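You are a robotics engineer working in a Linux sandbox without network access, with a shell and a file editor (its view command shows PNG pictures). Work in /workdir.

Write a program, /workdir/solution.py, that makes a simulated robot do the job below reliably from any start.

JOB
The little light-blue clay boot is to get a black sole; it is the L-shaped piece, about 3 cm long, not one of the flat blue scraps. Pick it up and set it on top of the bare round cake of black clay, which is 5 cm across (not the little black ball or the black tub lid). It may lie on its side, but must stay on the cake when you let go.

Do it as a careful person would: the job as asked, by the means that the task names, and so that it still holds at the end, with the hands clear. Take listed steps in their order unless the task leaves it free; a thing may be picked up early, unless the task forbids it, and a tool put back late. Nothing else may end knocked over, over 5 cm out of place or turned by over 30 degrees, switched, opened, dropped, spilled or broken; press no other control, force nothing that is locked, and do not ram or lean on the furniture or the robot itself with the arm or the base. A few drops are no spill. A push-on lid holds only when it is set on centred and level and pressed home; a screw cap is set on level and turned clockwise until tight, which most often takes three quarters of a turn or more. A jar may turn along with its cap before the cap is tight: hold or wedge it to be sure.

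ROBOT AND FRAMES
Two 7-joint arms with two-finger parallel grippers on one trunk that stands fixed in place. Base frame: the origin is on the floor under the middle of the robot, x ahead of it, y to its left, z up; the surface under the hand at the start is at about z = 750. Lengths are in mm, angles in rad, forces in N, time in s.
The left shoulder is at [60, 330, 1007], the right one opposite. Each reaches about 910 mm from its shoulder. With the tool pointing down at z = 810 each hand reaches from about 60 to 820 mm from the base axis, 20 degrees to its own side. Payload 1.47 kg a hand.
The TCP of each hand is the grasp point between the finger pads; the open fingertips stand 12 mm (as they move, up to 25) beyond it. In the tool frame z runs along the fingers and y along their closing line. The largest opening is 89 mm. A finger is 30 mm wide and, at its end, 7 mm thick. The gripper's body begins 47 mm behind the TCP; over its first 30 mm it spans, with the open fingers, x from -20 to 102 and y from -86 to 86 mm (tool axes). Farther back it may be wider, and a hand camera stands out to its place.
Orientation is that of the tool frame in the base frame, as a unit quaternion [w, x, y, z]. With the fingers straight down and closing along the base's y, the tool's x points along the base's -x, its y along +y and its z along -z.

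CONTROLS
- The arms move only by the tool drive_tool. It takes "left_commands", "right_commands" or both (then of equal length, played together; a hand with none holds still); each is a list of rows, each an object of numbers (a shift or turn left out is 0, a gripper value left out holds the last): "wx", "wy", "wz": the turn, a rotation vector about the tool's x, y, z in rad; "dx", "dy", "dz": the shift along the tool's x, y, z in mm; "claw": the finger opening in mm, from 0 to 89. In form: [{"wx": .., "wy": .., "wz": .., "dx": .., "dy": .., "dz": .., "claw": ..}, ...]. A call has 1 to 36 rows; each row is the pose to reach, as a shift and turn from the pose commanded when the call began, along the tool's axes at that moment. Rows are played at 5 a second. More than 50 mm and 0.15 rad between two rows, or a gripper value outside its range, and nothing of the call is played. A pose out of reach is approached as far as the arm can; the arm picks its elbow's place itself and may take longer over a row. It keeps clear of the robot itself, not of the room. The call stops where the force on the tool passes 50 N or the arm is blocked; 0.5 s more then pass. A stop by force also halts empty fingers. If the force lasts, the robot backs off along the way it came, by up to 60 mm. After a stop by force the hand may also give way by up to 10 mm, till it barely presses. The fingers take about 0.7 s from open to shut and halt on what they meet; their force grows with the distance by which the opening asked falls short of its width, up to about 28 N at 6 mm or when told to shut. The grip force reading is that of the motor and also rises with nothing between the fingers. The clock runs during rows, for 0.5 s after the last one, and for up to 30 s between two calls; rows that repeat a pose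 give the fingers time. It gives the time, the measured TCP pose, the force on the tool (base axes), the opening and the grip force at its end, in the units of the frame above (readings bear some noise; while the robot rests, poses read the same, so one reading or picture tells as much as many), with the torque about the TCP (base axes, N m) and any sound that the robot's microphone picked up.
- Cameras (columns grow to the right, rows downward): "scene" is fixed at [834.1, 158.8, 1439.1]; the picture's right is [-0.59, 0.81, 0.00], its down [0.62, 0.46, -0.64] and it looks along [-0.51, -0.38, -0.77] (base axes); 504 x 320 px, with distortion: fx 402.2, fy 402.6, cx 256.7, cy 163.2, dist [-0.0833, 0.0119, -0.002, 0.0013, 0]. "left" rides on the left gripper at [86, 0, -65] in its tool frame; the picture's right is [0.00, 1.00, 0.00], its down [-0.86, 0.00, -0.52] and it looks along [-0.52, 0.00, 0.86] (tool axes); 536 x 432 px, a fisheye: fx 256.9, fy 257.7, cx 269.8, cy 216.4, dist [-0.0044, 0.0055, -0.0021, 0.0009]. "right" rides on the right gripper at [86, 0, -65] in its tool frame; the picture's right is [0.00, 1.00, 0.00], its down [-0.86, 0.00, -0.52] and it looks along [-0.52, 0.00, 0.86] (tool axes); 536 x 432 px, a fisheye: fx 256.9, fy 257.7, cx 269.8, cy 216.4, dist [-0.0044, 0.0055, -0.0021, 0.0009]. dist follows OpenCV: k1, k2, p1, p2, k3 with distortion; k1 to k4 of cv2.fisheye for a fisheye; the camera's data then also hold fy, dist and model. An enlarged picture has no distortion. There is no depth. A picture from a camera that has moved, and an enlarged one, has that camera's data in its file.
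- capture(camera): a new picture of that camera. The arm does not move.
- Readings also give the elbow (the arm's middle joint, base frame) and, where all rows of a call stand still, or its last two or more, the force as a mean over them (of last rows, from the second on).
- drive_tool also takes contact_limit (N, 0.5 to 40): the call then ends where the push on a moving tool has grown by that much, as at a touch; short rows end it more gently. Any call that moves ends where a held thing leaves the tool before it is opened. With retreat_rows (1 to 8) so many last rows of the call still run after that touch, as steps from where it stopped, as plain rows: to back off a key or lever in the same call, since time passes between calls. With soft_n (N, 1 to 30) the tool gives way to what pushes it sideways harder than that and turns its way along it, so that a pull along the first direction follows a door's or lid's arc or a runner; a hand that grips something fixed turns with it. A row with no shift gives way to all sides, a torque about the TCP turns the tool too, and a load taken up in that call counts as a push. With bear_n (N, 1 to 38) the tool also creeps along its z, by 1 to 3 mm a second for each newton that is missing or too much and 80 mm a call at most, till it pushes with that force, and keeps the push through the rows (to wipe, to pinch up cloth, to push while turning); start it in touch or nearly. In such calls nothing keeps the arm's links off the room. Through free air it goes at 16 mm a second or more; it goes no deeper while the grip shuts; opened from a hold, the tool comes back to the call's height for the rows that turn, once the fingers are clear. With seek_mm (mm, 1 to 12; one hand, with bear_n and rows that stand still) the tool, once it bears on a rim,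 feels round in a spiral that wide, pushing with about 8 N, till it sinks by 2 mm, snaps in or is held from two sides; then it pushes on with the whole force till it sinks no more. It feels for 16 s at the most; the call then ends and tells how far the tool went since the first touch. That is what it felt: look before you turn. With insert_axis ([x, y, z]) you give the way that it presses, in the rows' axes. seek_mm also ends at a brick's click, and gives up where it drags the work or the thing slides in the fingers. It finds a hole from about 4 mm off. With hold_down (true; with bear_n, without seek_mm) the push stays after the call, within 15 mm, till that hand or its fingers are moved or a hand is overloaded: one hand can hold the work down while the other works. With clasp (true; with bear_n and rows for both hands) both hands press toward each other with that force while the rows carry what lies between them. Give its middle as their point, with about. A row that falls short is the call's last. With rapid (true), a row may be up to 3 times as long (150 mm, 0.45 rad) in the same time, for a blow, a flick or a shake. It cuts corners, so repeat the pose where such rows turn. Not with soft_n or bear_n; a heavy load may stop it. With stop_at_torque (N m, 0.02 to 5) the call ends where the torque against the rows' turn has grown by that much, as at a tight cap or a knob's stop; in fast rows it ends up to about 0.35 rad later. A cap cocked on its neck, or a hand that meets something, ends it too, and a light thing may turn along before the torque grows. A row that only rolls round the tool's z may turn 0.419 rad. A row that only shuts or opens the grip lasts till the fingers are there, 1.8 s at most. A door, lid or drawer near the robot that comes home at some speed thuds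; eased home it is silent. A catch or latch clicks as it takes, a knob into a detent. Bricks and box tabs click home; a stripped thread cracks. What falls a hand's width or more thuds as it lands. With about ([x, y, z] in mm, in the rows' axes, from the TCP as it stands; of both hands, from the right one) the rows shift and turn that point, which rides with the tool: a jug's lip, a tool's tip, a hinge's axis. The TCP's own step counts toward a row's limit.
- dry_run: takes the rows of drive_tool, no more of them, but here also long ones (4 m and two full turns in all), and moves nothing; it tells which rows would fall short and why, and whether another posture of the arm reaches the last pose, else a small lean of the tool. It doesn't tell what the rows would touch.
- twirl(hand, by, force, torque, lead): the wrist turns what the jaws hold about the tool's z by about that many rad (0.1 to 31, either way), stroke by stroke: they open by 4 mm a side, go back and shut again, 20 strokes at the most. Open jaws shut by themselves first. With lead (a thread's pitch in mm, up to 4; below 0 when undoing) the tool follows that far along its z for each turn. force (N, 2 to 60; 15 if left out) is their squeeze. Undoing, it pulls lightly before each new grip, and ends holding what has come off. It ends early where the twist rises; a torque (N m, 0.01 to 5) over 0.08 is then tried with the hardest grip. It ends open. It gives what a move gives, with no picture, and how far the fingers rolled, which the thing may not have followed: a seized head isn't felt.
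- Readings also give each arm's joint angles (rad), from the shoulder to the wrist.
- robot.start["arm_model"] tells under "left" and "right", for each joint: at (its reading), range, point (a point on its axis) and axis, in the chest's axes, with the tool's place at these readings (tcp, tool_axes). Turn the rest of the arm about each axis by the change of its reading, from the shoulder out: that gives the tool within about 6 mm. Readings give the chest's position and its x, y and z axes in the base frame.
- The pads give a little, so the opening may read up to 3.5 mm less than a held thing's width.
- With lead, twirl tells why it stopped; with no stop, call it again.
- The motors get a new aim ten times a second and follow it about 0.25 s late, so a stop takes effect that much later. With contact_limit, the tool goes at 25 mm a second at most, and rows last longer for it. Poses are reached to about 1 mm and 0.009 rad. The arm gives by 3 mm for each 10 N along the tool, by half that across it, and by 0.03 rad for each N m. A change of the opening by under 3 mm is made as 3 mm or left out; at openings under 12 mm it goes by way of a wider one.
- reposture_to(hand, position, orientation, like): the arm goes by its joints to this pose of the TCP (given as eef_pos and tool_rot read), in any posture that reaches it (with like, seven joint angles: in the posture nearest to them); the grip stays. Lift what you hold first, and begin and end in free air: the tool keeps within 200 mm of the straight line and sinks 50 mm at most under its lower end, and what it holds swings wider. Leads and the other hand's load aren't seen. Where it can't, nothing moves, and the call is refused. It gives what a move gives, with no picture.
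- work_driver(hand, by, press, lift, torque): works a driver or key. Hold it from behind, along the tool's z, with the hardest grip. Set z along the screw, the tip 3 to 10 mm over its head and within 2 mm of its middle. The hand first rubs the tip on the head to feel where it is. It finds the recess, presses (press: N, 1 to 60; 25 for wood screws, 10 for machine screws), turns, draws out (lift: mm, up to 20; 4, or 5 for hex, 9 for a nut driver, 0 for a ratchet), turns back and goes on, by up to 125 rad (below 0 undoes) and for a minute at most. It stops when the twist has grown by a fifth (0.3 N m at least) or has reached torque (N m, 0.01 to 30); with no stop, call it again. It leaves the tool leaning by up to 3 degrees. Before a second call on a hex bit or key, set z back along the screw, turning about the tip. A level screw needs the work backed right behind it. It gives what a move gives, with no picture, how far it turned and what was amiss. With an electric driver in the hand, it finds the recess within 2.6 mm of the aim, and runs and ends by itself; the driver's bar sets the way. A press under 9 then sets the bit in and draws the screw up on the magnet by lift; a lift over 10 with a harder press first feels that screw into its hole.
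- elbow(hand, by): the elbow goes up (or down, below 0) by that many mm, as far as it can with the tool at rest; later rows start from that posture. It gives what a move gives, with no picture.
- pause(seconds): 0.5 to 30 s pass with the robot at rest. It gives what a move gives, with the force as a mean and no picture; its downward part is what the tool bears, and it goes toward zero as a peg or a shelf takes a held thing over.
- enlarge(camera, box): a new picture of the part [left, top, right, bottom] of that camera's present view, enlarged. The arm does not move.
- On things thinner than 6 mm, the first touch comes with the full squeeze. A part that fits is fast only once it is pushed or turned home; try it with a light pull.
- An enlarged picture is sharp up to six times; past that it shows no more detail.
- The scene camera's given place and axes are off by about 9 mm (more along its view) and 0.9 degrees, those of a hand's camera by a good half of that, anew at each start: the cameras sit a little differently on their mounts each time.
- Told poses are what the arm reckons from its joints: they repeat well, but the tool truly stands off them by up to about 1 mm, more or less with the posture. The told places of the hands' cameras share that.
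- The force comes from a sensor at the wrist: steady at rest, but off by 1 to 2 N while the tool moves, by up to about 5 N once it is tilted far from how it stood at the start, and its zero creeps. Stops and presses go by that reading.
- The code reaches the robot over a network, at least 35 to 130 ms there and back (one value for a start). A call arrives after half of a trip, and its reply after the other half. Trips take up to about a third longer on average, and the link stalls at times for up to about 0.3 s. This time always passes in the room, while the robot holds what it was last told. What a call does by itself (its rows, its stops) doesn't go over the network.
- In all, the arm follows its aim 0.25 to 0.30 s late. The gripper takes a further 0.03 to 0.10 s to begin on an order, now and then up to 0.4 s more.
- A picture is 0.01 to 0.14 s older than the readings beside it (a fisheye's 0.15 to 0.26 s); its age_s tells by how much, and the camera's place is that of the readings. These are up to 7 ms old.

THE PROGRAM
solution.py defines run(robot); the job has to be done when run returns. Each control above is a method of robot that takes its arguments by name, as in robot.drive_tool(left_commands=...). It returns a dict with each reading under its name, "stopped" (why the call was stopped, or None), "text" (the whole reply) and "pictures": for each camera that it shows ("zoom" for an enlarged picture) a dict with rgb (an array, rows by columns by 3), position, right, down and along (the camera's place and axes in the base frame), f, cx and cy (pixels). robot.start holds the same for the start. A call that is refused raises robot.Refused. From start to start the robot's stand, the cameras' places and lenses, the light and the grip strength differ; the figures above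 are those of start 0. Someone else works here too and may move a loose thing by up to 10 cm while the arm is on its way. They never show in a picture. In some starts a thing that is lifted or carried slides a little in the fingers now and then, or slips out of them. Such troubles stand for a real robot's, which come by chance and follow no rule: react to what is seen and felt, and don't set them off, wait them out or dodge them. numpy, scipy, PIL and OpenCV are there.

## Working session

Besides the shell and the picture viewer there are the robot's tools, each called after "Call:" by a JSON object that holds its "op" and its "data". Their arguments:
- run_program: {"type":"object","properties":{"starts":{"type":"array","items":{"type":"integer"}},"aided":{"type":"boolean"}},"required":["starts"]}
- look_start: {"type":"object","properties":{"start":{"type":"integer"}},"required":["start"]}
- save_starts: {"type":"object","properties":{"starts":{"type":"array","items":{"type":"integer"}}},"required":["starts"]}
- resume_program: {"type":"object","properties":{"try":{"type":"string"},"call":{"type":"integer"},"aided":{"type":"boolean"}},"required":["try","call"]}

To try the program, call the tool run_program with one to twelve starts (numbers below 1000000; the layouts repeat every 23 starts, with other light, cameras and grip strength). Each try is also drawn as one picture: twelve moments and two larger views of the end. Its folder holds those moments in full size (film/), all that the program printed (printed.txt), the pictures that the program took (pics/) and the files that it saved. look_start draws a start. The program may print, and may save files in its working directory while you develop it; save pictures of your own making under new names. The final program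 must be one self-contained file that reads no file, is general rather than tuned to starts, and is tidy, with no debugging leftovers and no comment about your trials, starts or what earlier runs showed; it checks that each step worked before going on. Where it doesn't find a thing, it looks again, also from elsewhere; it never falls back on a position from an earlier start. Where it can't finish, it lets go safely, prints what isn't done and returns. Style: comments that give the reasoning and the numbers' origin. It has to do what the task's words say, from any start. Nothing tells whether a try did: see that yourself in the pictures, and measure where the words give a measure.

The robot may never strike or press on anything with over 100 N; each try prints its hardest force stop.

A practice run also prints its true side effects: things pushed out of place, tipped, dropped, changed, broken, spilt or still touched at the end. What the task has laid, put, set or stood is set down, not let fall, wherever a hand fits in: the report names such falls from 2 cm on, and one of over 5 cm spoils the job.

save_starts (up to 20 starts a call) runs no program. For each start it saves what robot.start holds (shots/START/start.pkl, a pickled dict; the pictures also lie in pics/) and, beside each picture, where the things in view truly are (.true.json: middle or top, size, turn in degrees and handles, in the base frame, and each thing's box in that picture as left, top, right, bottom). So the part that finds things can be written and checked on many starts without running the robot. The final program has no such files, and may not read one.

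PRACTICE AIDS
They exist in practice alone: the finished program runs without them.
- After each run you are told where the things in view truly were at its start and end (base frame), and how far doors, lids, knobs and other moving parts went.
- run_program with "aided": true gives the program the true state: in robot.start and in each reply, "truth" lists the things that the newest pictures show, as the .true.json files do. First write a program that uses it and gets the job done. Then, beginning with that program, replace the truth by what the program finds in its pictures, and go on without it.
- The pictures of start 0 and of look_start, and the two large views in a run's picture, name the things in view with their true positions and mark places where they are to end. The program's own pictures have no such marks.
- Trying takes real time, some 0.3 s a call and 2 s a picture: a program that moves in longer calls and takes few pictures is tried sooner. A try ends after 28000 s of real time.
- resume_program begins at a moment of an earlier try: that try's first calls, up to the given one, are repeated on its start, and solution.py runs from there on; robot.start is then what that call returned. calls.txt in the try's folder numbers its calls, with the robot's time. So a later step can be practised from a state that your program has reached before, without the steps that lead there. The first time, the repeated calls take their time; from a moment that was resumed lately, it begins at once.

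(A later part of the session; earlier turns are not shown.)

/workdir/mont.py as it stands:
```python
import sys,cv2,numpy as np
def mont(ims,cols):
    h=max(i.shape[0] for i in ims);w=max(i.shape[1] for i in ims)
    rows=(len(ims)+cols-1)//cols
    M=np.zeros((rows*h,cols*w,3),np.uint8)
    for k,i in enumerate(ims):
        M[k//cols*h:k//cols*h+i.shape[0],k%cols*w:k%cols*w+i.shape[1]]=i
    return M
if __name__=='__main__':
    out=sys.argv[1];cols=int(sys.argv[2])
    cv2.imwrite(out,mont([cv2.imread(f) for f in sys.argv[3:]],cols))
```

View /workdir/v/a.png

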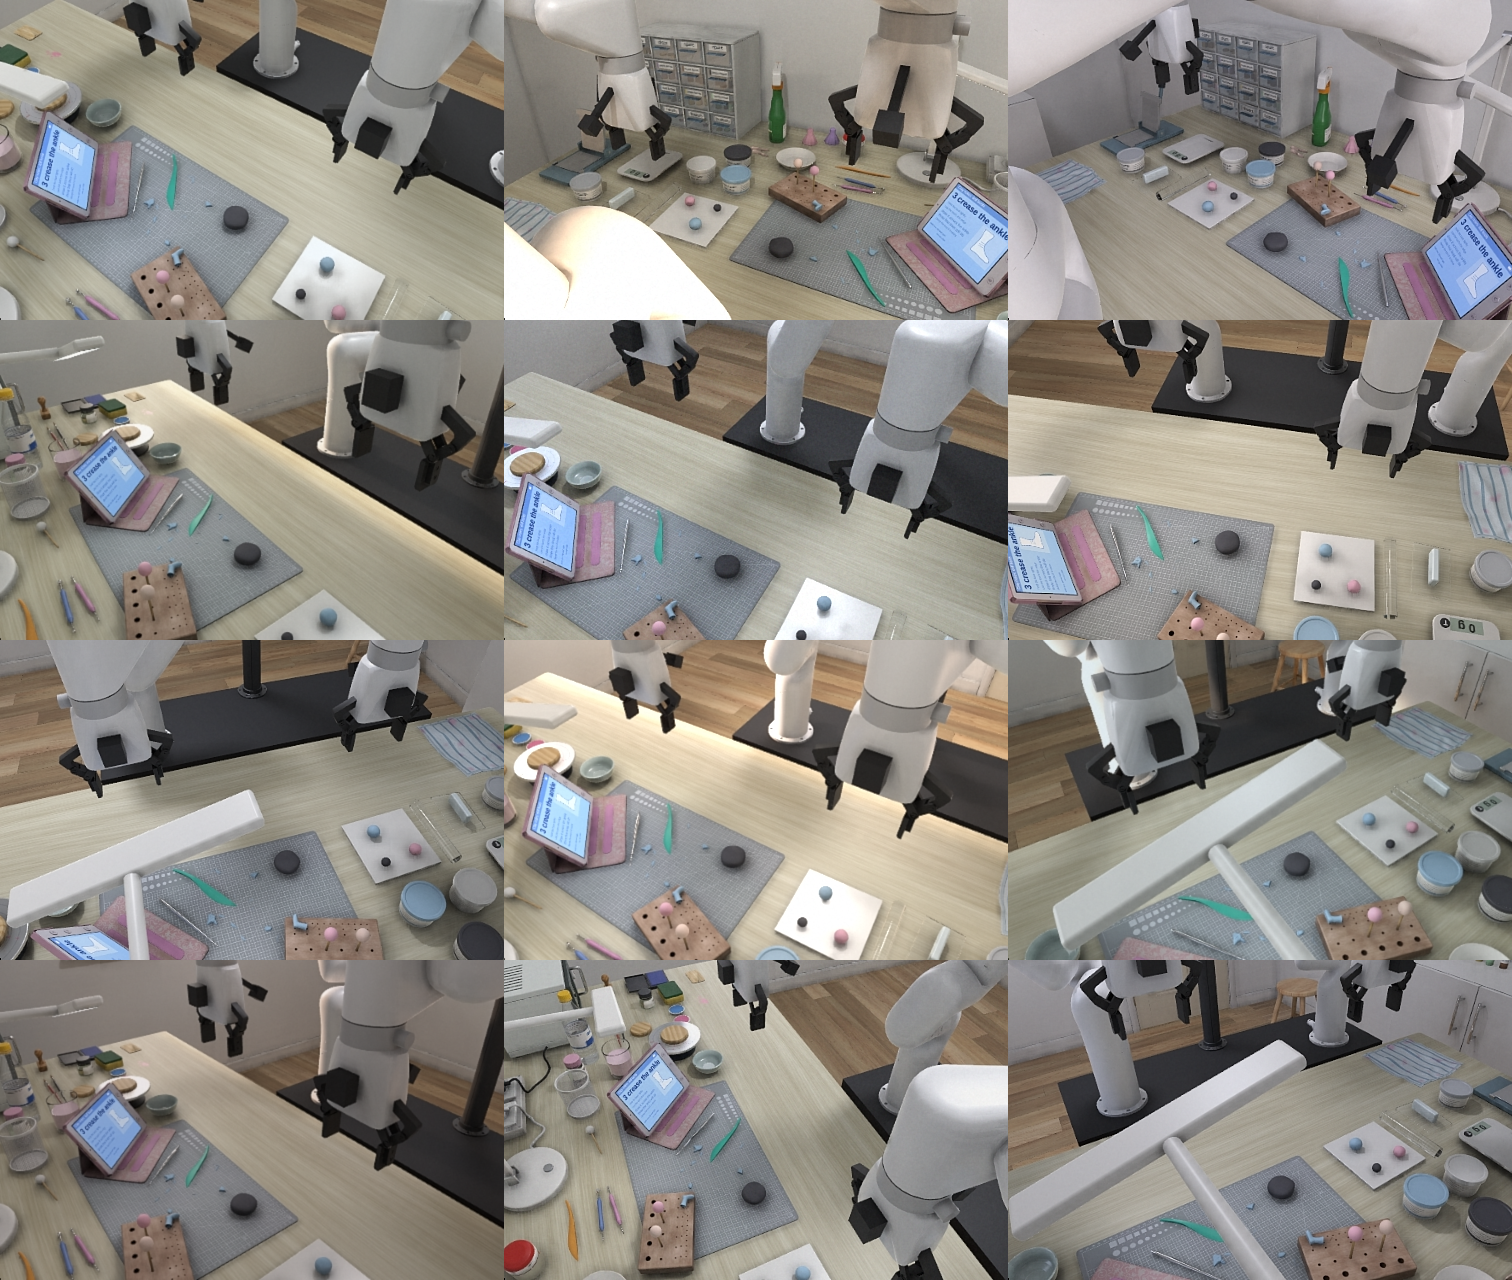

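View /workdir/v/b.png

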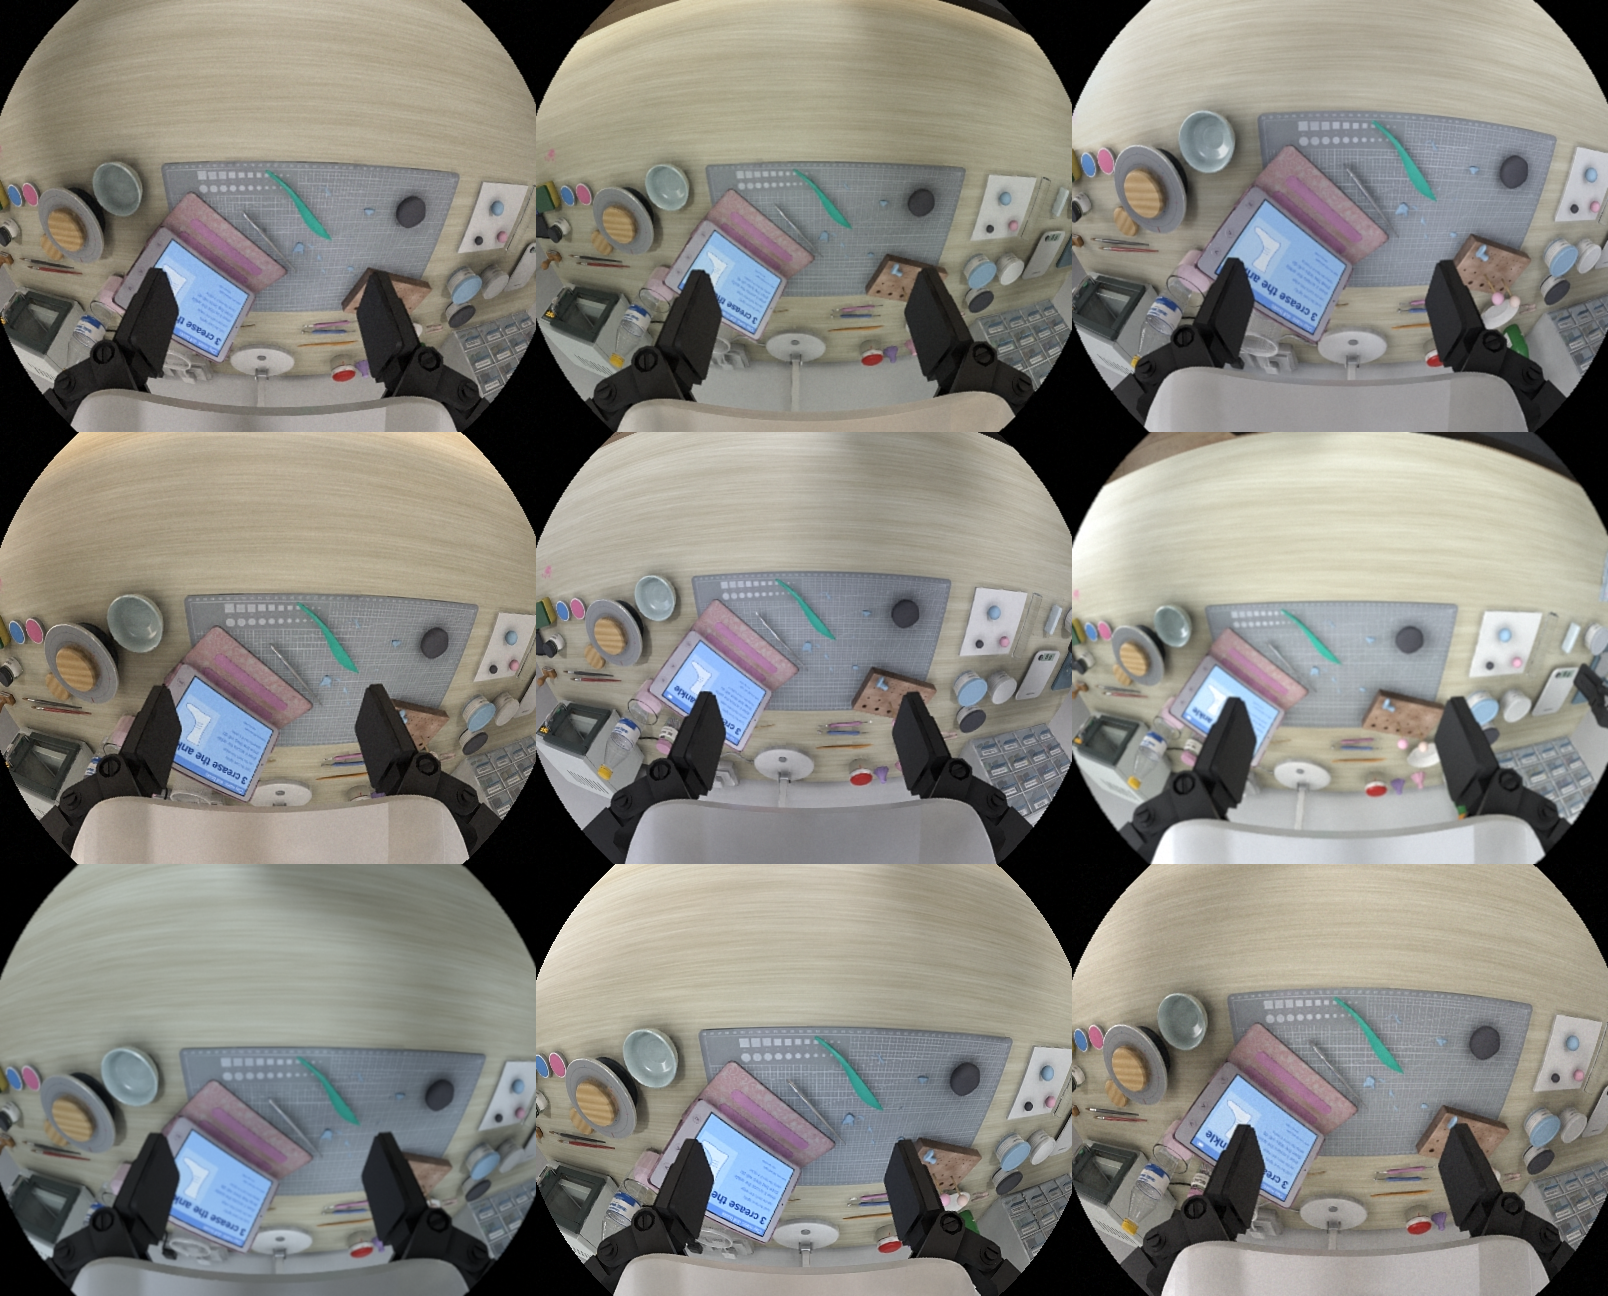

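```bash
cd /workdir; python3 - <<'E'
import json,pickle,numpy as np
for s in [0,1,2,6,8,23,24]:
    T={}
    for c in ['scene','left','right']:
        for t in json.load(open(f'shots/{s}/pics/000_{c}.true.json'))['things']:
            T[t['name']]=t
    print(s,sorted(T))
    for n in ['smooth clay boot','black clay lump','lamp head']:
        print('  ',T.get(n))
for s in range(0,40):
    st=pickle.load(open(f'shots/{s}/start.pkl','rb'))
    p=st['pictures']['right']
    print(s,p['rgb'].shape,p['f'],p['cx'],p['cy'],p['model'],p['position']-st['right_eef_pos'],p['along'],st['right_joint angles'],st['right_elbow'])
E
cat > solution.py <<'E'
import numpy as np, pickle, cv2
from scipy.spatial.transform import Rotation as Rot
def R_of(q): return Rot.from_quat([q[1],q[2],q[3],q[0]]).as_matrix()
def down(yaw,tilt=0):
    return Rot.from_euler('z',yaw).as_matrix()@np.diag([-1.,1,-1])@Rot.from_euler('y',tilt).as_matrix()
class A:
    def __init__(s,robot):
        s.r=robot; s.last=robot.start
        s.p=np.array(robot.start['right_eef_pos']); s.R=R_of(robot.start['right_tool_rot'])
    def go(s,p,R,claw=None,step=40,**k):
        d=s.R.T@(np.array(p)-s.p); w=Rot.from_matrix(s.R.T@R).as_rotvec()
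        n=max(1,int(np.ceil(max(np.linalg.norm(d)/step,np.linalg.norm(w)/0.13))))
        rows=[]
        for i in list(range(1,n+1))+[n,n]:
            f=i/n
            row=dict(zip(['dx','dy','dz','wx','wy','wz'],map(float,np.r_[d*f,w*f])))
            if claw is not None: row['claw']=claw
            rows.append(row)
        s.last=s.r.drive_tool(right_commands=rows,**k)
        s.p=np.array(p,float); s.R=R
        print(s.last['text'][:900]); print(list(s.last['pictures']))
        return s.last
def run(robot):
    a=A(robot)
    T={t['name']:t for t in robot.start['truth']} if isinstance(robot.start['truth'],list) else None
    if T is None: print(robot.start['truth']); return
    b=np.array(T['smooth clay boot']['centre']); c=np.array(T['black clay lump']['centre'])
    a.go([520,b[1]-20,950],down(0))
    robot.enlarge(camera='right',box=[190,180,350,310])
    a.go([b[0]-30,b[1],900],down(0))
    r=robot.enlarge(camera='right',box=[190,160,350,290])
    print({k:v for k,v in r['pictures']['zoom'].items() if k!='rgb'}, r['pictures']['zoom']['rgb'].shape, r['text'])
    r=robot.enlarge(camera='right',box=[225,190,315,262])
    print({k:v for k,v in r['pictures']['zoom'].items() if k!='rgb'}, r['pictures']['zoom']['rgb'].shape)
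    for cl in [60,40,30,20,12,6,0]:
        a.go([b[0]-30,b[1],900],down(0),claw=cl)
    r=robot.enlarge(camera='right',box=[190,200,350,330])
E
```

```text
0 ['big clay offcut', 'black clay ball', 'black clay lump', 'blue clay ball', 'clear clay roller', 'green modelling tool', 'lamp head', 'pink clay ball', 'pointed clay offcut', 'smooth clay boot', 'steel detail rod', 'tablet back key', 'tablet next key', 'tablet power key', 'white tablet', 'white work tile']
   {'name': 'smooth clay boot', 'centre': [663.0, -139.0, 783.0], 'corners': [[676.0, -135.0, 783.0], [651.0, -136.0, 783.0], [649.0, -138.0, 784.0], [670.0, -147.0, 785.0]], 'top_z': 789.0}
   {'name': 'black clay lump', 'centre': [530.0, -110.0, 764.0], 'corners': [[555.0, -117.0, 764.0], [538.0, -85.0, 764.0], [506.0, -103.0, 764.0], [524.0, -134.0, 764.0]], 'top_z': 775.0, 'box': [396, 196, 426, 228]}
   {'name': 'lamp head', 'centre': [702.0, -340.0, 1115.0], 'handles': [[703.0, -437.0, 1089.0]], 'moves': 'turns', 'axis': [1.0, 0.0, 0.0], 'pivot': [703.0, -340.0, 1115.0], 'now': 15.0, 'shut_open': [0.0, 30.0]}
1 ['black clay ball', 'black clay lump', 'blue clay ball', 'blue clay tub', 'blue clay tub lid', 'clear clay roller', 'clear rolling paddle', 'kitchen scale tare button', 'lamp head', 'offcut tub', 'offcut tub lid', 'pink clay ball', 'smooth clay boot', 'white clay tub', 'white clay tub lid', 'white work tile']
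   {'name': 'smooth clay boot', 'centre': [663.0, -239.0, 783.0], 'corners': [[676.0, -235.0, 783.0], [651.0, -236.0, 783.0], [649.0, -238.0, 784.0], [670.0, -247.0, 785.0]], 'top_z': 789.0, 'box': [354, 263, 367, 278]}
   {'name': 'black clay lump', 'centre': [530.0, -210.0, 764.0], 'corners': [[555.0, -217.0, 764.0], [538.0, -185.0, 764.0], [507.0, -203.0, 764.0], [524.0, -234.0, 764.0]], 'top_z': 775.0, 'box': [371, 188, 399, 218]}
   {'name': 'lamp head', 'centre': [702.0, -440.0, 1115.0], 'handles': [[703.0, -537.0, 1089.0]], 'moves': 'turns', 'axis': [1.0, 0.0, 0.0], 'pivot': [703.0, -440.0, 1115.0], 'now': 15.0, 'shut_open': [0.0, 30.0]}
2 ['bead bowl', 'big clay offcut', 'black clay lump', 'blue clay ball', 'green modelling tool', 'grey craft mat', 'lamp head', 'pink tablet case', 'smooth clay boot', 'steel detail rod', 'tablet back key', 'tablet case stand', 'tablet holder', 'tablet next key', 'tablet power key', 'white tablet']
   {'name': 'smooth clay boot', 'centre': [663.0, -189.0, 783.0], 'corners': [[676.0, -185.0, 783.0], [651.0, -186.0, 783.0], [649.0, -188.0, 784.0], [670.0, -197.0, 785.0]], 'top_z': 789.0, 'box': [404, 244, 417, 262]}
   {'name': 'black clay lump', 'centre': [530.0, -160.0, 764.0], 'corners': [[555.0, -167.0, 764.0], [538.0, -135.0, 764.0], [506.0, -153.0, 764.0], [524.0, -184.0, 764.0]], 'top_z': 775.0, 'box': [426, 153, 457, 190]}
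   {'name': 'lamp head', 'centre': [702.0, -390.0, 1115.0], 'handles': [[703.0, -487.0, 1089.0]], 'moves': 'turns', 'axis': [1.0, 0.0, 0.0], 'pivot': [703.0, -390.0, 1115.0], 'now': 15.0, 'shut_open': [0.0, 30.0]}
6 ['bead bowl', 'big clay offcut', 'black clay ball', 'black clay lump', 'blue clay ball', 'clear clay roller', 'green modelling tool', 'pink clay ball', 'smooth clay boot', 'steel detail rod', 'tablet back key', 'tablet holder', 'tablet next key', 'tablet power key', 'white tablet', 'white work tile']
   {'name': 'smooth clay boot', 'centre': [663.0, -139.0, 783.0], 'corners': [[676.0, -135.0, 783.0], [651.0, -136.0, 783.0], [649.0, -138.0, 784.0], [670.0, -147.0, 785.0]], 'top_z': 789.0}
   {'name': 'black clay lump', 'centre': [530.0, -110.0, 764.0], 'corners': [[555.0, -117.0, 764.0], [538.0, -85.0, 764.0], [507.0, -103.0, 764.0], [524.0, -134.0, 764.0]], 'top_z': 775.0, 'box': [425, 215, 454, 248]}
   None
8 ['big clay offcut', 'black clay ball', 'black clay lump', 'blue clay ball', 'clear clay roller', 'green modelling tool', 'lamp head', 'pink clay ball', 'pointed clay offcut', 'smooth clay boot', 'steel detail rod', 'tablet back key', 'tablet holder', 'tablet next key', 'white tablet', 'white work tile']
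   {'name': 'smooth clay boot', 'centre': [663.0, -189.0, 783.0], 'corners': [[676.0, -185.0, 783.0], [651.0, -186.0, 783.0], [649.0, -188.0, 784.0], [670.0, -197.0, 785.0]], 'top_z': 789.0, 'box': [375, 252, 386, 265]}
   {'name': 'black clay lump', 'centre': [530.0, -160.0, 764.0], 'corners': [[555.0, -167.0, 764.0], [538.0, -135.0, 764.0], [506.0, -153.0, 764.0], [524.0, -184.0, 764.0]], 'top_z': 775.0, 'box': [396, 160, 429, 197]}
   {'name': 'lamp head', 'centre': [702.0, -390.0, 1115.0], 'handles': [[703.0, -487.0, 1089.0]], 'moves': 'turns', 'axis': [1.0, 0.0, 0.0], 'pivot': [703.0, -390.0, 1115.0], 'now': 15.0, 'shut_open': [0.0, 30.0]}
23 ['big clay offcut', 'black clay ball', 'black clay lump', 'blue clay ball', 'blue clay tub lid', 'clear clay roller', 'green modelling tool', 'grey craft mat', 'lamp head', 'pink clay ball', 'pointed clay offcut', 'smooth clay boot', 'steel detail rod', 'tablet back key', 'tablet next key', 'white work tile']
   {'name': 'smooth clay boot', 'centre': [663.0, -139.0, 783.0], 'corners': [[676.0, -135.0, 783.0], [651.0, -136.0, 783.0], [649.0, -138.0, 784.0], [670.0, -147.0, 785.0]], 'top_z': 789.0, 'box': [326, 273, 338, 285]}
   {'name': 'black clay lump', 'centre': [530.0, -110.0, 764.0], 'corners': [[555.0, -117.0, 764.0], [538.0, -85.0, 764.0], [506.0, -103.0, 764.0], [524.0, -134.0, 764.0]], 'top_z': 775.0, 'box': [341, 202, 367, 230]}
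   {'name': 'lamp head', 'centre': [702.0, -340.0, 1115.0], 'handles': [[703.0, -437.0, 1089.0]], 'moves': 'turns', 'axis': [1.0, 0.0, 0.0], 'pivot': [703.0, -340.0, 1115.0], 'now': 15.0, 'shut_open': [0.0, 30.0]}
24 ['beige bead stick', 'beige clay bead', 'black clay ball', 'black clay lump', 'blue clay ball', 'blue clay tub', 'blue clay tub lid', 'clear clay roller', 'clear rolling paddle', 'lamp head', 'pink clay ball', 'pink clay bead', 'smooth clay boot', 'white clay tub', 'white clay tub lid', 'white work tile']
   {'name': 'smooth clay boot', 'centre': [663.0, -239.0, 783.0], 'corners': [[676.0, -235.0, 783.0], [651.0, -236.0, 783.0], [649.0, -238.0, 784.0], [670.0, -247.0, 785.0]], 'top_z': 789.0, 'box': [350, 240, 363, 254]}
   {'name': 'black clay lump', 'centre': [530.0, -210.0, 764.0], 'corners': [[555.0, -217.0, 764.0], [538.0, -185.0, 764.0], [507.0, -203.0, 764.0], [524.0, -234.0, 764.0]], 'top_z': 775.0, 'box': [366, 160, 395, 191]}
   {'name': 'lamp head', 'centre': [702.0, -440.0, 1115.0], 'handles': [[703.0, -537.0, 1089.0]], 'moves': 'turns', 'axis': [1.0, 0.0, 0.0], 'pivot': [703.0, -440.0, 1115.0], 'now': 15.0, 'shut_open': [0.0, 30.0]}
0 (432, 536, 3) 256.9 269.8 216.4 fisheye [-86.2   0.6  65.6] [ 5.169e-01 -1.000e-04 -8.560e-01] [1.225, -0.627, -0.976, 2.225, -0.524, 1.337, -2.658] [50.8, -484.0, 1262.1]
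1 (432, 536, 3) 256.9 269.8 216.4 fisheye [-87.   -0.3  65.9] [ 0.5169 -0.     -0.8561] [-1.066, -0.499, 0.672, 2.11, 0.305, 1.442, 2.644] [38.1, -223.0, 1284.1]
2 (432, 536, 3) 256.9 269.8 216.4 fisheye [-86.9   0.4  66. ] [ 0.5169 -0.     -0.8561] [-0.401, -0.061, 0.211, 2.016, 0.014, 1.185, 2.944] [94.9, -332.9, 1302.9]
3 (432, 536, 3) 256.9 269.8 216.4 fisheye [-86.6   0.7  65.4] [ 0.5163 -0.0029 -0.8564] [1.241, -0.742, -1.072, 2.25, -0.653, 1.358, -2.672] [45.0, -515.1, 1240.0]
4 (432, 536, 3) 256.9 269.8 216.4 fisheye [-86.9  -0.3  65.7] [ 0.5177 -0.001  -0.8556] [-1.073, -0.417, 0.773, 2.016, 0.288, 1.436, 2.756] [52.0, -238.0, 1290.0]
5 (432, 536, 3) 256.9 269.8 216.4 fisheye [-86.2   0.2  65.6] [ 0.5166 -0.0019 -0.8563] [1.288, -0.726, -0.778, 2.128, -0.487, 1.578, -2.492] [49.1, -500.1, 1251.1]
6 (432, 536, 3) 256.9 269.8 216.4 fisheye [-87.2  -0.5  65.6] [ 0.5167  0.0015 -0.8562] [-1.388, -0.806, 1.056, 2.328, 0.7, 1.353, 2.459] [70.0, -130.9, 1229.0]
7 (432, 536, 3) 256.9 269.8 216.4 fisheye [-85.9   0.3  65.9] [ 5.167e-01  7.000e-04 -8.562e-01] [-1.415, -0.368, 1.033, 2.211, 0.346, 1.15, 2.58] [92.1, -243.0, 1290.1]
8 (432, 536, 3) 256.9 269.8 216.4 fisheye [-86.5   0.1  65.4] [ 0.5178 -0.     -0.8555] [1.34, -0.52, -1.19, 2.066, -0.497, 1.318, -2.806] [77.9, -466.0, 1271.1]
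9 (432, 536, 3) 256.9 269.8 216.4 fisheye [-85.5   0.2  65.7] [ 5.183e-01 -2.000e-04 -8.552e-01] [1.211, -0.543, -0.923, 2.203, -0.44, 1.314, -2.658] [55.0, -460.9, 1274.1]
10 (432, 536, 3) 256.9 269.8 216.4 fisheye [-86.8   0.2  65.9] [ 0.515   0.0037 -0.8572] [-1.349, -0.428, 0.829, 2.175, 0.326, 1.281, 2.478] [77.8, -233.8, 1288.0]
11 (432, 536, 3) 256.9 269.8 216.4 fisheye [-86.3  -0.1  65.6] [ 0.5178 -0.0021 -0.8555] [1.199, -0.763, -0.752, 2.154, -0.49, 1.592, -2.546] [30.1, -505.9, 1245.0]
12 (432, 536, 3) 256.9 269.8 216.4 fisheye [-86.8   0.   65.7] [ 5.169e-01  3.000e-04 -8.560e-01] [-1.079, -0.7, 0.744, 2.238, 0.454, 1.471, 2.625] [16.0, -173.1, 1256.0]
13 (432, 536, 3) 256.9 269.8 216.4 fisheye [-86.7  -0.1  65.4] [ 5.162e-01  6.000e-04 -8.564e-01] [-1.136, -0.351, 0.887, 2.093, 0.281, 1.288, 2.782] [68.1, -250.0, 1294.0]
14 (432, 536, 3) 256.9 269.8 216.4 fisheye [-85.7   0.2  65.7] [ 0.5165 -0.0009 -0.8562] [-1.539, -0.312, 1.129, 1.868, 0.284, 1.419, 2.669] [105.0, -260.1, 1293.0]
15 (432, 536, 3) 256.9 269.8 216.4 fisheye [-83.3   0.8  60.8] [ 5.154e-01 -1.000e-04 -8.570e-01] [0.97, -0.862, -0.501, 2.642, -0.386, 1.316, -2.41] [-28.1, -503.0, 1233.0]
16 (432, 536, 3) 256.9 269.8 216.4 fisheye [-86.7  -0.6  65.5] [ 0.5187 -0.0019 -0.855 ] [-1.264, -0.358, 0.719, 2.033, 0.237, 1.388, 2.52] [73.0, -257.0, 1294.9]
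17 (432, 536, 3) 256.9 269.8 216.4 fisheye [-86.6   0.   65.7] [ 5.174e-01  2.000e-04 -8.557e-01] [-1.185, -0.422, 0.799, 2.164, 0.311, 1.295, 2.621] [61.9, -236.2, 1288.9]
18 (432, 536, 3) 256.9 269.8 216.4 fisheye [-85.7  -0.2  65.7] [ 0.5172 -0.0012 -0.856 ] [-1.052, -0.468, 0.78, 2.105, 0.328, 1.391, 2.751] [42.9, -225.9, 1285.0]
19 (432, 536, 3) 256.9 269.8 216.4 fisheye [-86.   -0.2  65.6] [ 0.5186  0.0017 -0.8551] [-0.99, -0.51, 0.721, 2.243, 0.339, 1.312, 2.716] [29.0, -219.9, 1282.1]
20 (432, 536, 3) 256.9 269.8 216.4 fisheye [-86.    1.   65.6] [ 0.5167 -0.0019 -0.8561] [1.091, -0.569, -0.787, 2.154, -0.396, 1.426, -2.691] [33.9, -459.8, 1274.0]
21 (432, 536, 3) 256.9 269.8 216.4 fisheye [-86.   -0.3  65.6] [ 5.163e-01 -6.000e-04 -8.564e-01] [1.131, -0.539, -0.836, 2.161, -0.4, 1.379, -2.69] [44.2, -455.8, 1276.0]
22 (432, 536, 3) 256.9 269.8 216.4 fisheye [-86.2   0.4  65.3] [ 5.172e-01  3.000e-04 -8.559e-01] [-1.264, -0.504, 0.871, 2.007, 0.38, 1.482, 2.648] [64.2, -211.0, 1279.9]
23 (432, 536, 3) 256.9 269.8 216.4 fisheye [-86.8  -0.1  65.8] [ 0.5151 -0.0034 -0.8571] [1.286, -0.778, -0.716, 2.182, -0.48, 1.599, -2.423] [42.9, -509.9, 1243.0]
24 (432, 536, 3) 256.9 269.8 216.4 fisheye [-86.1  -0.3  65.4] [ 0.5165 -0.001  -0.8562] [-1.052, -0.319, 0.744, 1.962, 0.216, 1.422, 2.773] [62.9, -264.0, 1297.0]
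25 (432, 536, 3) 256.9 269.8 216.4 fisheye [-85.8   0.4  65.4] [ 5.178e-01  6.000e-04 -8.555e-01] [-1.138, -0.688, 0.895, 2.215, 0.524, 1.424, 2.688] [29.8, -166.8, 1254.0]
26 (432, 536, 3) 256.9 269.8 216.4 fisheye [-86.2   0.7  65.5] [ 0.5158 -0.0009 -0.8567] [1.183, -0.695, -0.932, 2.253, -0.552, 1.382, -2.646] [36.9, -497.0, 1252.0]
27 (432, 536, 3) 256.9 269.8 216.4 fisheye [-85.9  -0.2  65.8] [ 0.515   0.001  -0.8572] [-1.293, -0.524, 0.731, 2.126, 0.344, 1.429, 2.459] [63.0, -212.1, 1280.1]
28 (432, 536, 3) 256.9 269.8 216.4 fisheye [-86.1  -0.4  65.5] [ 5.179e-01 -1.000e-04 -8.555e-01] [-1.134, -0.698, 0.798, 2.152, 0.48, 1.524, 2.648] [26.2, -168.8, 1255.0]
29 (432, 536, 3) 256.9 269.8 216.4 fisheye [-86.3   0.1  65.5] [ 0.517  -0.0027 -0.856 ] [1.119, -0.689, -0.855, 2.231, -0.506, 1.428, -2.665] [26.0, -490.9, 1255.1]
30 (432, 536, 3) 256.9 269.8 216.4 fisheye [-86.8   0.1  65.6] [ 5.163e-01  2.000e-04 -8.564e-01] [1.152, -0.702, -0.901, 2.244, -0.538, 1.407, -2.66] [31.0, -497.1, 1251.9]
31 (432, 536, 3) 256.9 269.8 216.4 fisheye [-86.8   0.4  65.6] [ 5.139e-01 -1.000e-04 -8.578e-01] [-0.941, -0.623, 0.677, 2.272, 0.38, 1.395, 2.709] [5.1, -198.9, 1269.0]
32 (432, 536, 3) 256.9 269.8 216.4 fisheye [-86.2   0.5  65.4] [ 0.5185 -0.0026 -0.8551] [1.286, -0.778, -0.716, 2.18, -0.48, 1.597, -2.423] [43.1, -509.9, 1244.1]
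33 (432, 536, 3) 256.9 269.8 216.4 fisheye [-86.7  -0.4  65.5] [ 0.5185 -0.001  -0.8551] [-1.14, -0.361, 0.648, 2.089, 0.22, 1.349, 2.567] [62.0, -258.2, 1296.2]
34 (432, 536, 3) 256.9 269.8 216.4 fisheye [-86.2  -0.6  65.9] [ 0.5172 -0.0028 -0.8559] [-1.049, -0.171, 0.726, 2.094, 0.122, 1.176, 2.765] [85.0, -303.0, 1301.8]
35 (432, 536, 3) 256.9 269.8 216.4 fisheye [-86.7   0.1  65.3] [ 5.187e-01 -6.000e-04 -8.549e-01] [-1.223, -0.293, 0.714, 2.007, 0.195, 1.361, 2.571] [76.1, -274.0, 1299.1]
36 (432, 536, 3) 256.9 269.8 216.4 fisheye [-86.4   0.4  65.1] [ 5.186e-01  5.000e-04 -8.550e-01] [-1.192, -0.623, 0.752, 2.107, 0.412, 1.522, 2.578] [41.9, -186.8, 1266.9]
37 (432, 536, 3) 256.9 269.8 216.4 fisheye [-86.3  -0.4  65.7] [ 5.165e-01 -5.000e-04 -8.562e-01] [-1.311, -0.351, 0.904, 2.128, 0.29, 1.251, 2.611] [82.0, -251.2, 1293.0]
38 (432, 536, 3) 256.9 269.8 216.4 fisheye [-85.8  -0.1  65.9] [ 5.153e-01  1.000e-04 -8.570e-01] [1.196, -0.48, -0.967, 2.112, -0.401, 1.337, -2.758] [59.9, -446.8, 1281.0]
39 (432, 536, 3) 256.9 269.8 216.4 fisheye [-86.3   0.5  65.5] [ 0.5192 -0.0014 -0.8547] [-1.018, -0.534, 0.681, 2.248, 0.335, 1.337, 2.651] [28.1, -215.9, 1280.1]
```

Call:
{"op": "run_program", "data": {"starts": [0], "aided": true}}

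```text
start 0: the program ran to its end; ended at 13 s after 13 calls; force stops 0; side effects: none; picture: runs/003_start0/film.png
truly, at the start (base frame, mm): smooth clay boot middle [663.0, -139.0, 783.0]; black clay lump middle [530.0, -110.0, 764.0]; blue clay ball middle [515.0, 85.0, 769.0]; white work tile middle [545.0, 110.0, 753.0], turned -88.0 degrees; pink clay ball middle [580.0, 145.0, 768.0]; black clay ball middle [588.0, 75.0, 765.0]; green modelling tool middle [533.0, -278.0, 756.0], turned 37.0 degrees; clear clay roller middle [545.0, 213.0, 762.0], turned -89.0 degrees; steel detail rod middle [594.0, -320.0, 756.0], turned 36.0 degrees; lamp head middle [702.0, -340.0, 1115.0], turned to 15.0 degrees (shut 0.0, open 30.0); tablet next key middle [607.0, -518.0, 852.0], slid to -0.0 (shut 0.0, open 1.0); tablet back key middle [595.0, -506.0, 827.0], slid to -0.0 (shut 0.0, open 1.0); big clay offcut middle [602.0, -277.0, 755.0]; pointed clay offcut middle [535.0, -179.0, 755.0]; tablet power key middle [577.0, -487.0, 787.0], slid to -0.0 (shut 0.0, open 1.0); white tablet middle [658.0, -444.0, 818.0], turned -136.0 degrees
truly, at the end (base frame, mm): smooth clay boot middle [663.0, -139.0, 783.0]; black clay lump middle [530.0, -110.0, 764.0]; pink clay bead middle [720.0, -108.0, 837.0], turned -108.0 degrees; pink bead stick middle [721.0, -108.0, 796.0], turned -108.0 degrees; beige clay bead middle [736.0, -62.0, 837.0], turned -108.0 degrees; oval clay offcut middle [648.0, -186.0, 755.0]; clay trimming middle [672.0, -172.0, 753.0], turned -90.0 degrees; wooden drying board middle [718.0, -94.0, 765.0], turned -108.0 degrees; beige bead stick middle [737.0, -61.0, 796.0], turned -108.0 degrees; clay trimming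 middle [624.0, -242.0, 754.0], turned -90.0 degrees; pointed clay offcut middle [535.0, -179.0, 755.0]; grey craft mat middle [615.0, -249.0, 751.0], turned -90.0 degrees; clay trimming middle [600.0, -259.0, 753.0], turned -90.0 degrees; big clay offcut middle [602.0, -277.0, 755.0]; clay trimming middle [505.0, -244.0, 754.0], turned -90.0 degrees; green modelling tool middle [533.0, -278.0, 756.0], turned 37.0 degrees
truly, parts that move: lamp head turns from 0 (shut) to 30 (open) degrees: 15 at the start, 15 to 15 on the way, 15 at the end; tablet next key slides from 0 (shut) to 1 (open) mm: -0 at the start, -0 to -0 on the way, -0 at the end; tablet back key slides from 0 (shut) to 1 (open) mm: -0 at the start, -0 to -0 on the way, -0 at the end; tablet power key slides from 0 (shut) to 1 (open) mm: -0 at the start, -0 to -0 on the way, -0 at the end
.0]
left_contact_force: [0.1, -0.3, 0.7]
left_mean force: [0.07, -0.24, 0.51]
left_wrist_torque: [0.06, 0.02, -0.01]
left_opening: 88.7
left_gripper_force: 0.0
left_joint angles: [0.492, -0.033, 0.059, 2.012, 0.002, 1.162, -2.59]
left_elbow: [96.0, 306.9, 1302.2]
right_eef_pos: [633.4, -139.0, 900.2]
right_tool_rot: [0.0, 0.0, 1.0, 0.0]
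right_contact_force: [-0.3, -0.1, 0.2]
right_mean force: [-0.33, -0.11, 0.23]
right_wrist_torque: [0.02, -0.05, 0.01]
right_opening: 11.9
right_gripper_force: 0.1
right_joint angles: [2.78, -0.726, -2.197, 1.513, -0.611, 1.218, -2.464]
right_elbow: [279.1, -366.9, 1205.1]
right joints allow a turn about the tool's z of: [5.585, -0.698]
chest position: [0.1, -0.0, 1007.2]
chest axes: [[1.0, 0.0, 0.0], [0.0, 1.0, 0.0], [0.0, 0.0, 1.0]]
[]
clock: 12.0
left_eef_pos: [454.6, 86.2, 990.1]
left_tool_rot: [0.0, 0.001, 1.0, 0.0]
left_contact_force: [0.1, -0.2, 0.5]
left_mean force: [0.1, -0.24, 0.51]
left_wrist_torque: [0.03, 0.03, -0.01]
left_opening: 88.7
left_gripper_force: 0.1
left_joint angles: [0.492, -0.033, 0.059, 2.012, 0.002, 1.162, -2.59]
left_elbow: [96.0, 306.9, 1302.2]
right_eef_pos: [633.4, -139.0, 900.2]
right_tool_rot: [0.0, 0.0, 1.0, 0.0]
right_contact_force: [-0.3, -0.2, 0.2]
right_mean force: [-0.34, -0.13, 0.23]
right_wrist_torque: [0.02, -0.05, 0.01]
right_opening: 6.1
right_gripper_force: 0.1
right_joint angles: [2.78, -0.726, -2.197, 1.513, -0.611, 1.218, -2.464]
right_elbow: [279.1, -366.9, 1205.1]
right joints allow a turn about the tool's z of: [5.585, -0.698]
chest position: [0.1, -0.0, 1007.2]
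chest axes: [[1.0, 0.0, 0.0], [0.0, 1.0, 0.0], [0.0, 0.0, 1.0]]
[]
clock: 13.4
left_eef_pos: [454.6, 86.2, 990.1]
left_tool_rot: [0.0, 0.001, 1.0, 0.0]
left_contact_force: [0.1, -0.1, 0.6]
left_mean force: [0.07, -0.19, 0.51]
left_wrist_torque: [0.03, 0.02, -0.01]
left_opening: 88.7
left_gripper_force: 0.1
left_joint angles: [0.492, -0.033, 0.059, 2.012, 0.002, 1.162, -2.59]
left_elbow: [96.0, 306.9, 1302.2]
right_eef_pos: [633.4, -139.0, 900.2]
right_tool_rot: [0.0, 0.0, 1.0, 0.0]
right_contact_force: [-0.3, -0.2, 0.2]
right_mean force: [-0.35, -0.12, 0.23]
right_wrist_torque: [0.02, -0.05, 0.01]
right_opening: 0.0
right_gripper_force: 22.2
right_joint angles: [2.78, -0.726, -2.197, 1.513, -0.611, 1.218, -2.464]
right_elbow: [279.1, -366.9, 1205.1]
right joints allow a turn about the tool's z of: [5.585, -0.698]
chest position: [0.1, -0.0, 1007.2]
chest axes: [[1.0, 0.0, 0.0], [0.0, 1.0, 0.0], [0.0, 0.0, 1.0]]
[]
```

```bash
cd /workdir; ls -R runs/003_start0; cat runs/003_start0/calls.txt; head -70 runs/003_start0/printed.txt; grep -A3 position.:.array runs/003_start0/printed.txt
```

```text
runs/003_start0:
calls.txt
film
film.png
pics
printed.txt
solution.py

runs/003_start0/film:
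00_0s.png
01_0s.png
02_5s.png
03_5s.png
04_5s.png
05_5s.png
06_11s.png
07_11s.png
08_11s.png
09_11s.png
10_13s.png
11_13s.png

runs/003_start0/pics:
000_left.json
000_left.png
000_right.json
000_right.png
000_scene.json
000_scene.png
002_zoom.json
002_zoom.png
004_zoom.json
004_zoom.png
005_zoom.json
005_zoom.png
015_zoom.json
015_zoom.png
1 2.0 s drive_tool
2 2.1 s enlarge
3 3.8 s drive_tool
4 3.9 s enlarge
5 3.9 s enlarge
6 5.3 s drive_tool
7 6.6 s drive_tool
8 8.0 s drive_tool
9 9.3 s drive_tool
10 10.7 s drive_tool
11 12.0 s drive_tool
12 13.4 s drive_tool
13 13.4 s enlarge
clock: 2.0
left_eef_pos: [454.7, 86.2, 990.1]
left_tool_rot: [0.0, 0.001, 1.0, 0.0]
left_contact_force: [-0.2, -0.2, 0.6]
left_mean force: [-0.33, -0.04, 0.58]
left_wrist_torque: [0.02, -0.04, 0.0]
left_opening: 88.7
left_gripper_force: 0.0
left_joint angles: [0.492, -0.033, 0.059, 2.012, 0.002, 1.162, -2.59]
left_elbow: [96.0, 306.9, 1302.2]
right_eef_pos: [520.4, -159.0, 950.2]
right_tool_rot: [0.0, 0.0, 1.0, 0.0]
right_contact_force: [-0.1, -0.2, -0.1]
right_mean force: [0.39, 0.06, -0.21]
right_wrist_torque: [0.03, -0.02, 0.01]
right_opening: 88.7
right_gripper_force: 0.1
right_joint angles: [2.3, -0.272, -1.852, 1.979, -0.293, 1.103, -2.567]
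right_elbow: [160.1, -366.2, 1285.1]
right joints allow a turn about the tool's z of: [5.76, -0.873]
chest position: [0.1, -0.0, 1007.2]
chest axes: [[1.0, 0.0001, 0.0], [-0.0001, 1.0, 0.0], [0.0, 0.0, 1.0]]
[]
clock: 3.8
left_eef_pos: [454.7, 86.2, 990.2]
left_tool_rot: [0.001, 0.001, 1.0, 0.0]
left_contact_force: [0.2, -0.1, 0.6]
left_mean force: [0.05, -0.1, 0.58]
left_wrist_torque: [0.03, 0.03, -0.01]
left_opening: 88.7
left_gripper_force: 0.1
left_joint angles: [0.492, -0.033, 0.059, 2.012, 0.002, 1.162, -2.59]
left_elbow: [96.0, 306.9, 1302.2]
right_eef_pos: [633.5, -139.0, 899.8]
right_tool_rot: [0.0, 0.0, 1.0, 0.0]
right_contact_force: [-0.3, -0.2, 0.2]
right_mean force: [0.32, -0.17, -0.01]
right_wrist_torque: [0.01, -0.04, 0.01]
right_opening: 88.7
right_gripper_force: 0.0
right_joint angles: [2.78, -0.728, -2.197, 1.511, -0.611, 1.218, -2.464]
right_elbow: [279.1, -366.9, 1205.1]
right joints allow a turn about the tool's z of: [5.585, -0.698]
chest position: [0.1, -0.0, 1007.2]
chest axes: [[1.0, 0.0, 0.0], [0.0, 1.0, 0.0], [0.0, 0.0, 1.0]]
[]
{'position': array([ 547.1, -138.4,  965.6]), 'right': array([ 8.e-04,  1.e+00, -1.e-04]), 'down': array([ 8.561e-01, -6.000e-04,  5.169e-01]), 'along': array([ 5.169e-01, -5.000e-04, -8.561e-01]), 'f': 808.4, 'cx': 267.2, 'cy': 238.0, 'age_s': 0.232} (536, 536, 3) 3.15 times; it has an f, cx and cy of its own
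{'position': array([ 547.1, -138.5,  965.7]), 'right': array([ 8.e-04,  1.e+00, -1.e-04]), 'down': array([ 8.56e-01, -7.00e-04,  5.17e-01]), 'along': array([ 5.17e-01, -5.00e-04, -8.56e-01]), 'f': 1499.0, 'cx': 266.7, 'cy': 210.2, 'age_s': 0.249} (536, 536, 3)
clock: 5.3
left_eef_pos: [454.6, 86.2, 990.1]
left_tool_rot: [0.001, 0.001, 1.0, 0.0]
left_contact_force: [0.2, -0.1, 0.6]
left_mean force: [0.11, -0.12, 0.57]
left_wrist_torque: [0.02, 0.03, -0.01]
left_opening: 88.7
left_gripper_force: 0.0
left_joint angles: [0.492, -0.035, 0.059, 2.012, 0.002, 1.162, -2.59]
left_elbow: [96.0, 306.9, 1302.2]
right_eef_pos: [633.4, -139.0, 900.1]
right_tool_rot: [0.0, 0.0, 1.0, 0.0]
right_contact_force: [-0.4, -0.1, 0.2]
right_mean force: [-0.36, -0.12, 0.19]
right_wrist_torque: [0.01, -0.06, 0.01]
right_opening: 59.8
right_gripper_force: 0.0
right_joint angles: [2.78, -0.728, -2.197, 1.513, -0.611, 1.218, -2.464]
right_elbow: [279.1, -366.9, 1205.1]
right joints allow a turn about the tool's z of: [5.585, -0.698]
chest position: [0.1, -0.0, 1007.2]
chest axes: [[1.0, 0.0, 0.0], [0.0, 1.0, 0.0], [0.0, 0.0, 1.0]]
{'position': array([ 547.1, -138.4,  965.6]), 'right': array([ 8.e-04,  1.e+00, -1.e-04]), 'down': array([ 8.561e-01, -6.000e-04,  5.169e-01]), 'along': array([ 5.169e-01, -5.000e-04, -8.561e-01]), 'f': 808.4, 'cx': 267.2, 'cy': 238.0, 'age_s': 0.232} (536, 536, 3) 3.15 times; it has an f, cx and cy of its own
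{'position': array([ 547.1, -138.5,  965.7]), 'right': array([ 8.e-04,  1.e+00, -1.e-04]), 'down': array([ 8.56e-01, -7.00e-04,  5.17e-01]), 'along': array([ 5.17e-01, -5.00e-04, -8.56e-01]), 'f': 1499.0, 'cx': 266.7, 'cy': 210.2, 'age_s': 0.249} (536, 536, 3)
clock: 5.3
left_eef_pos: [454.6, 86.2, 990.1]
left_tool_rot: [0.001, 0.001, 1.0, 0.0]
```

View /workdir/runs/003_start0/film.png

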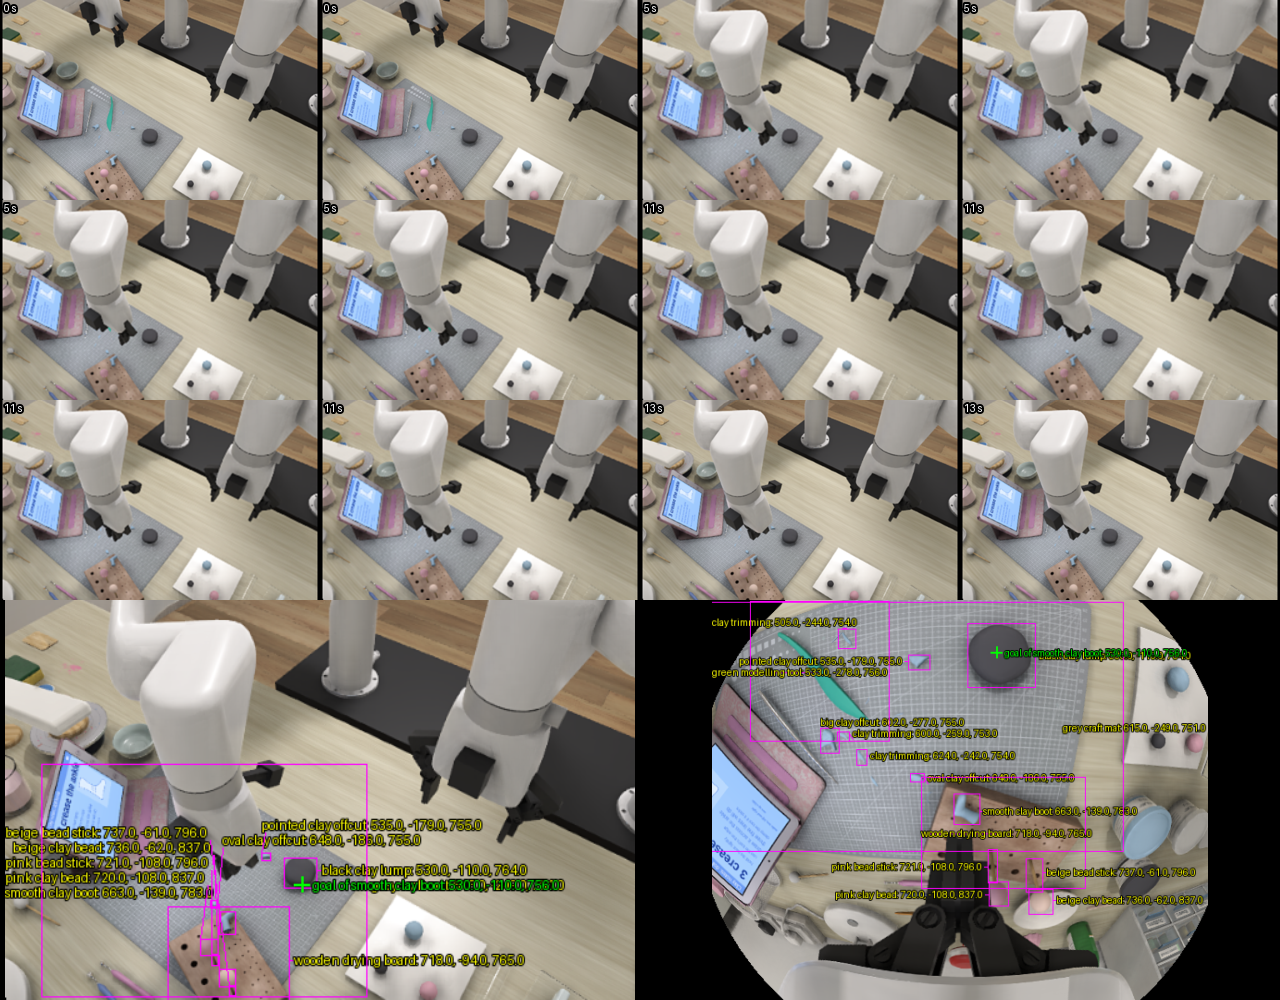

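```bash
cd /workdir; python3 mont.py v/a.png 2 runs/003_start0/pics/*_zoom.png
```

```text
(no output)
```

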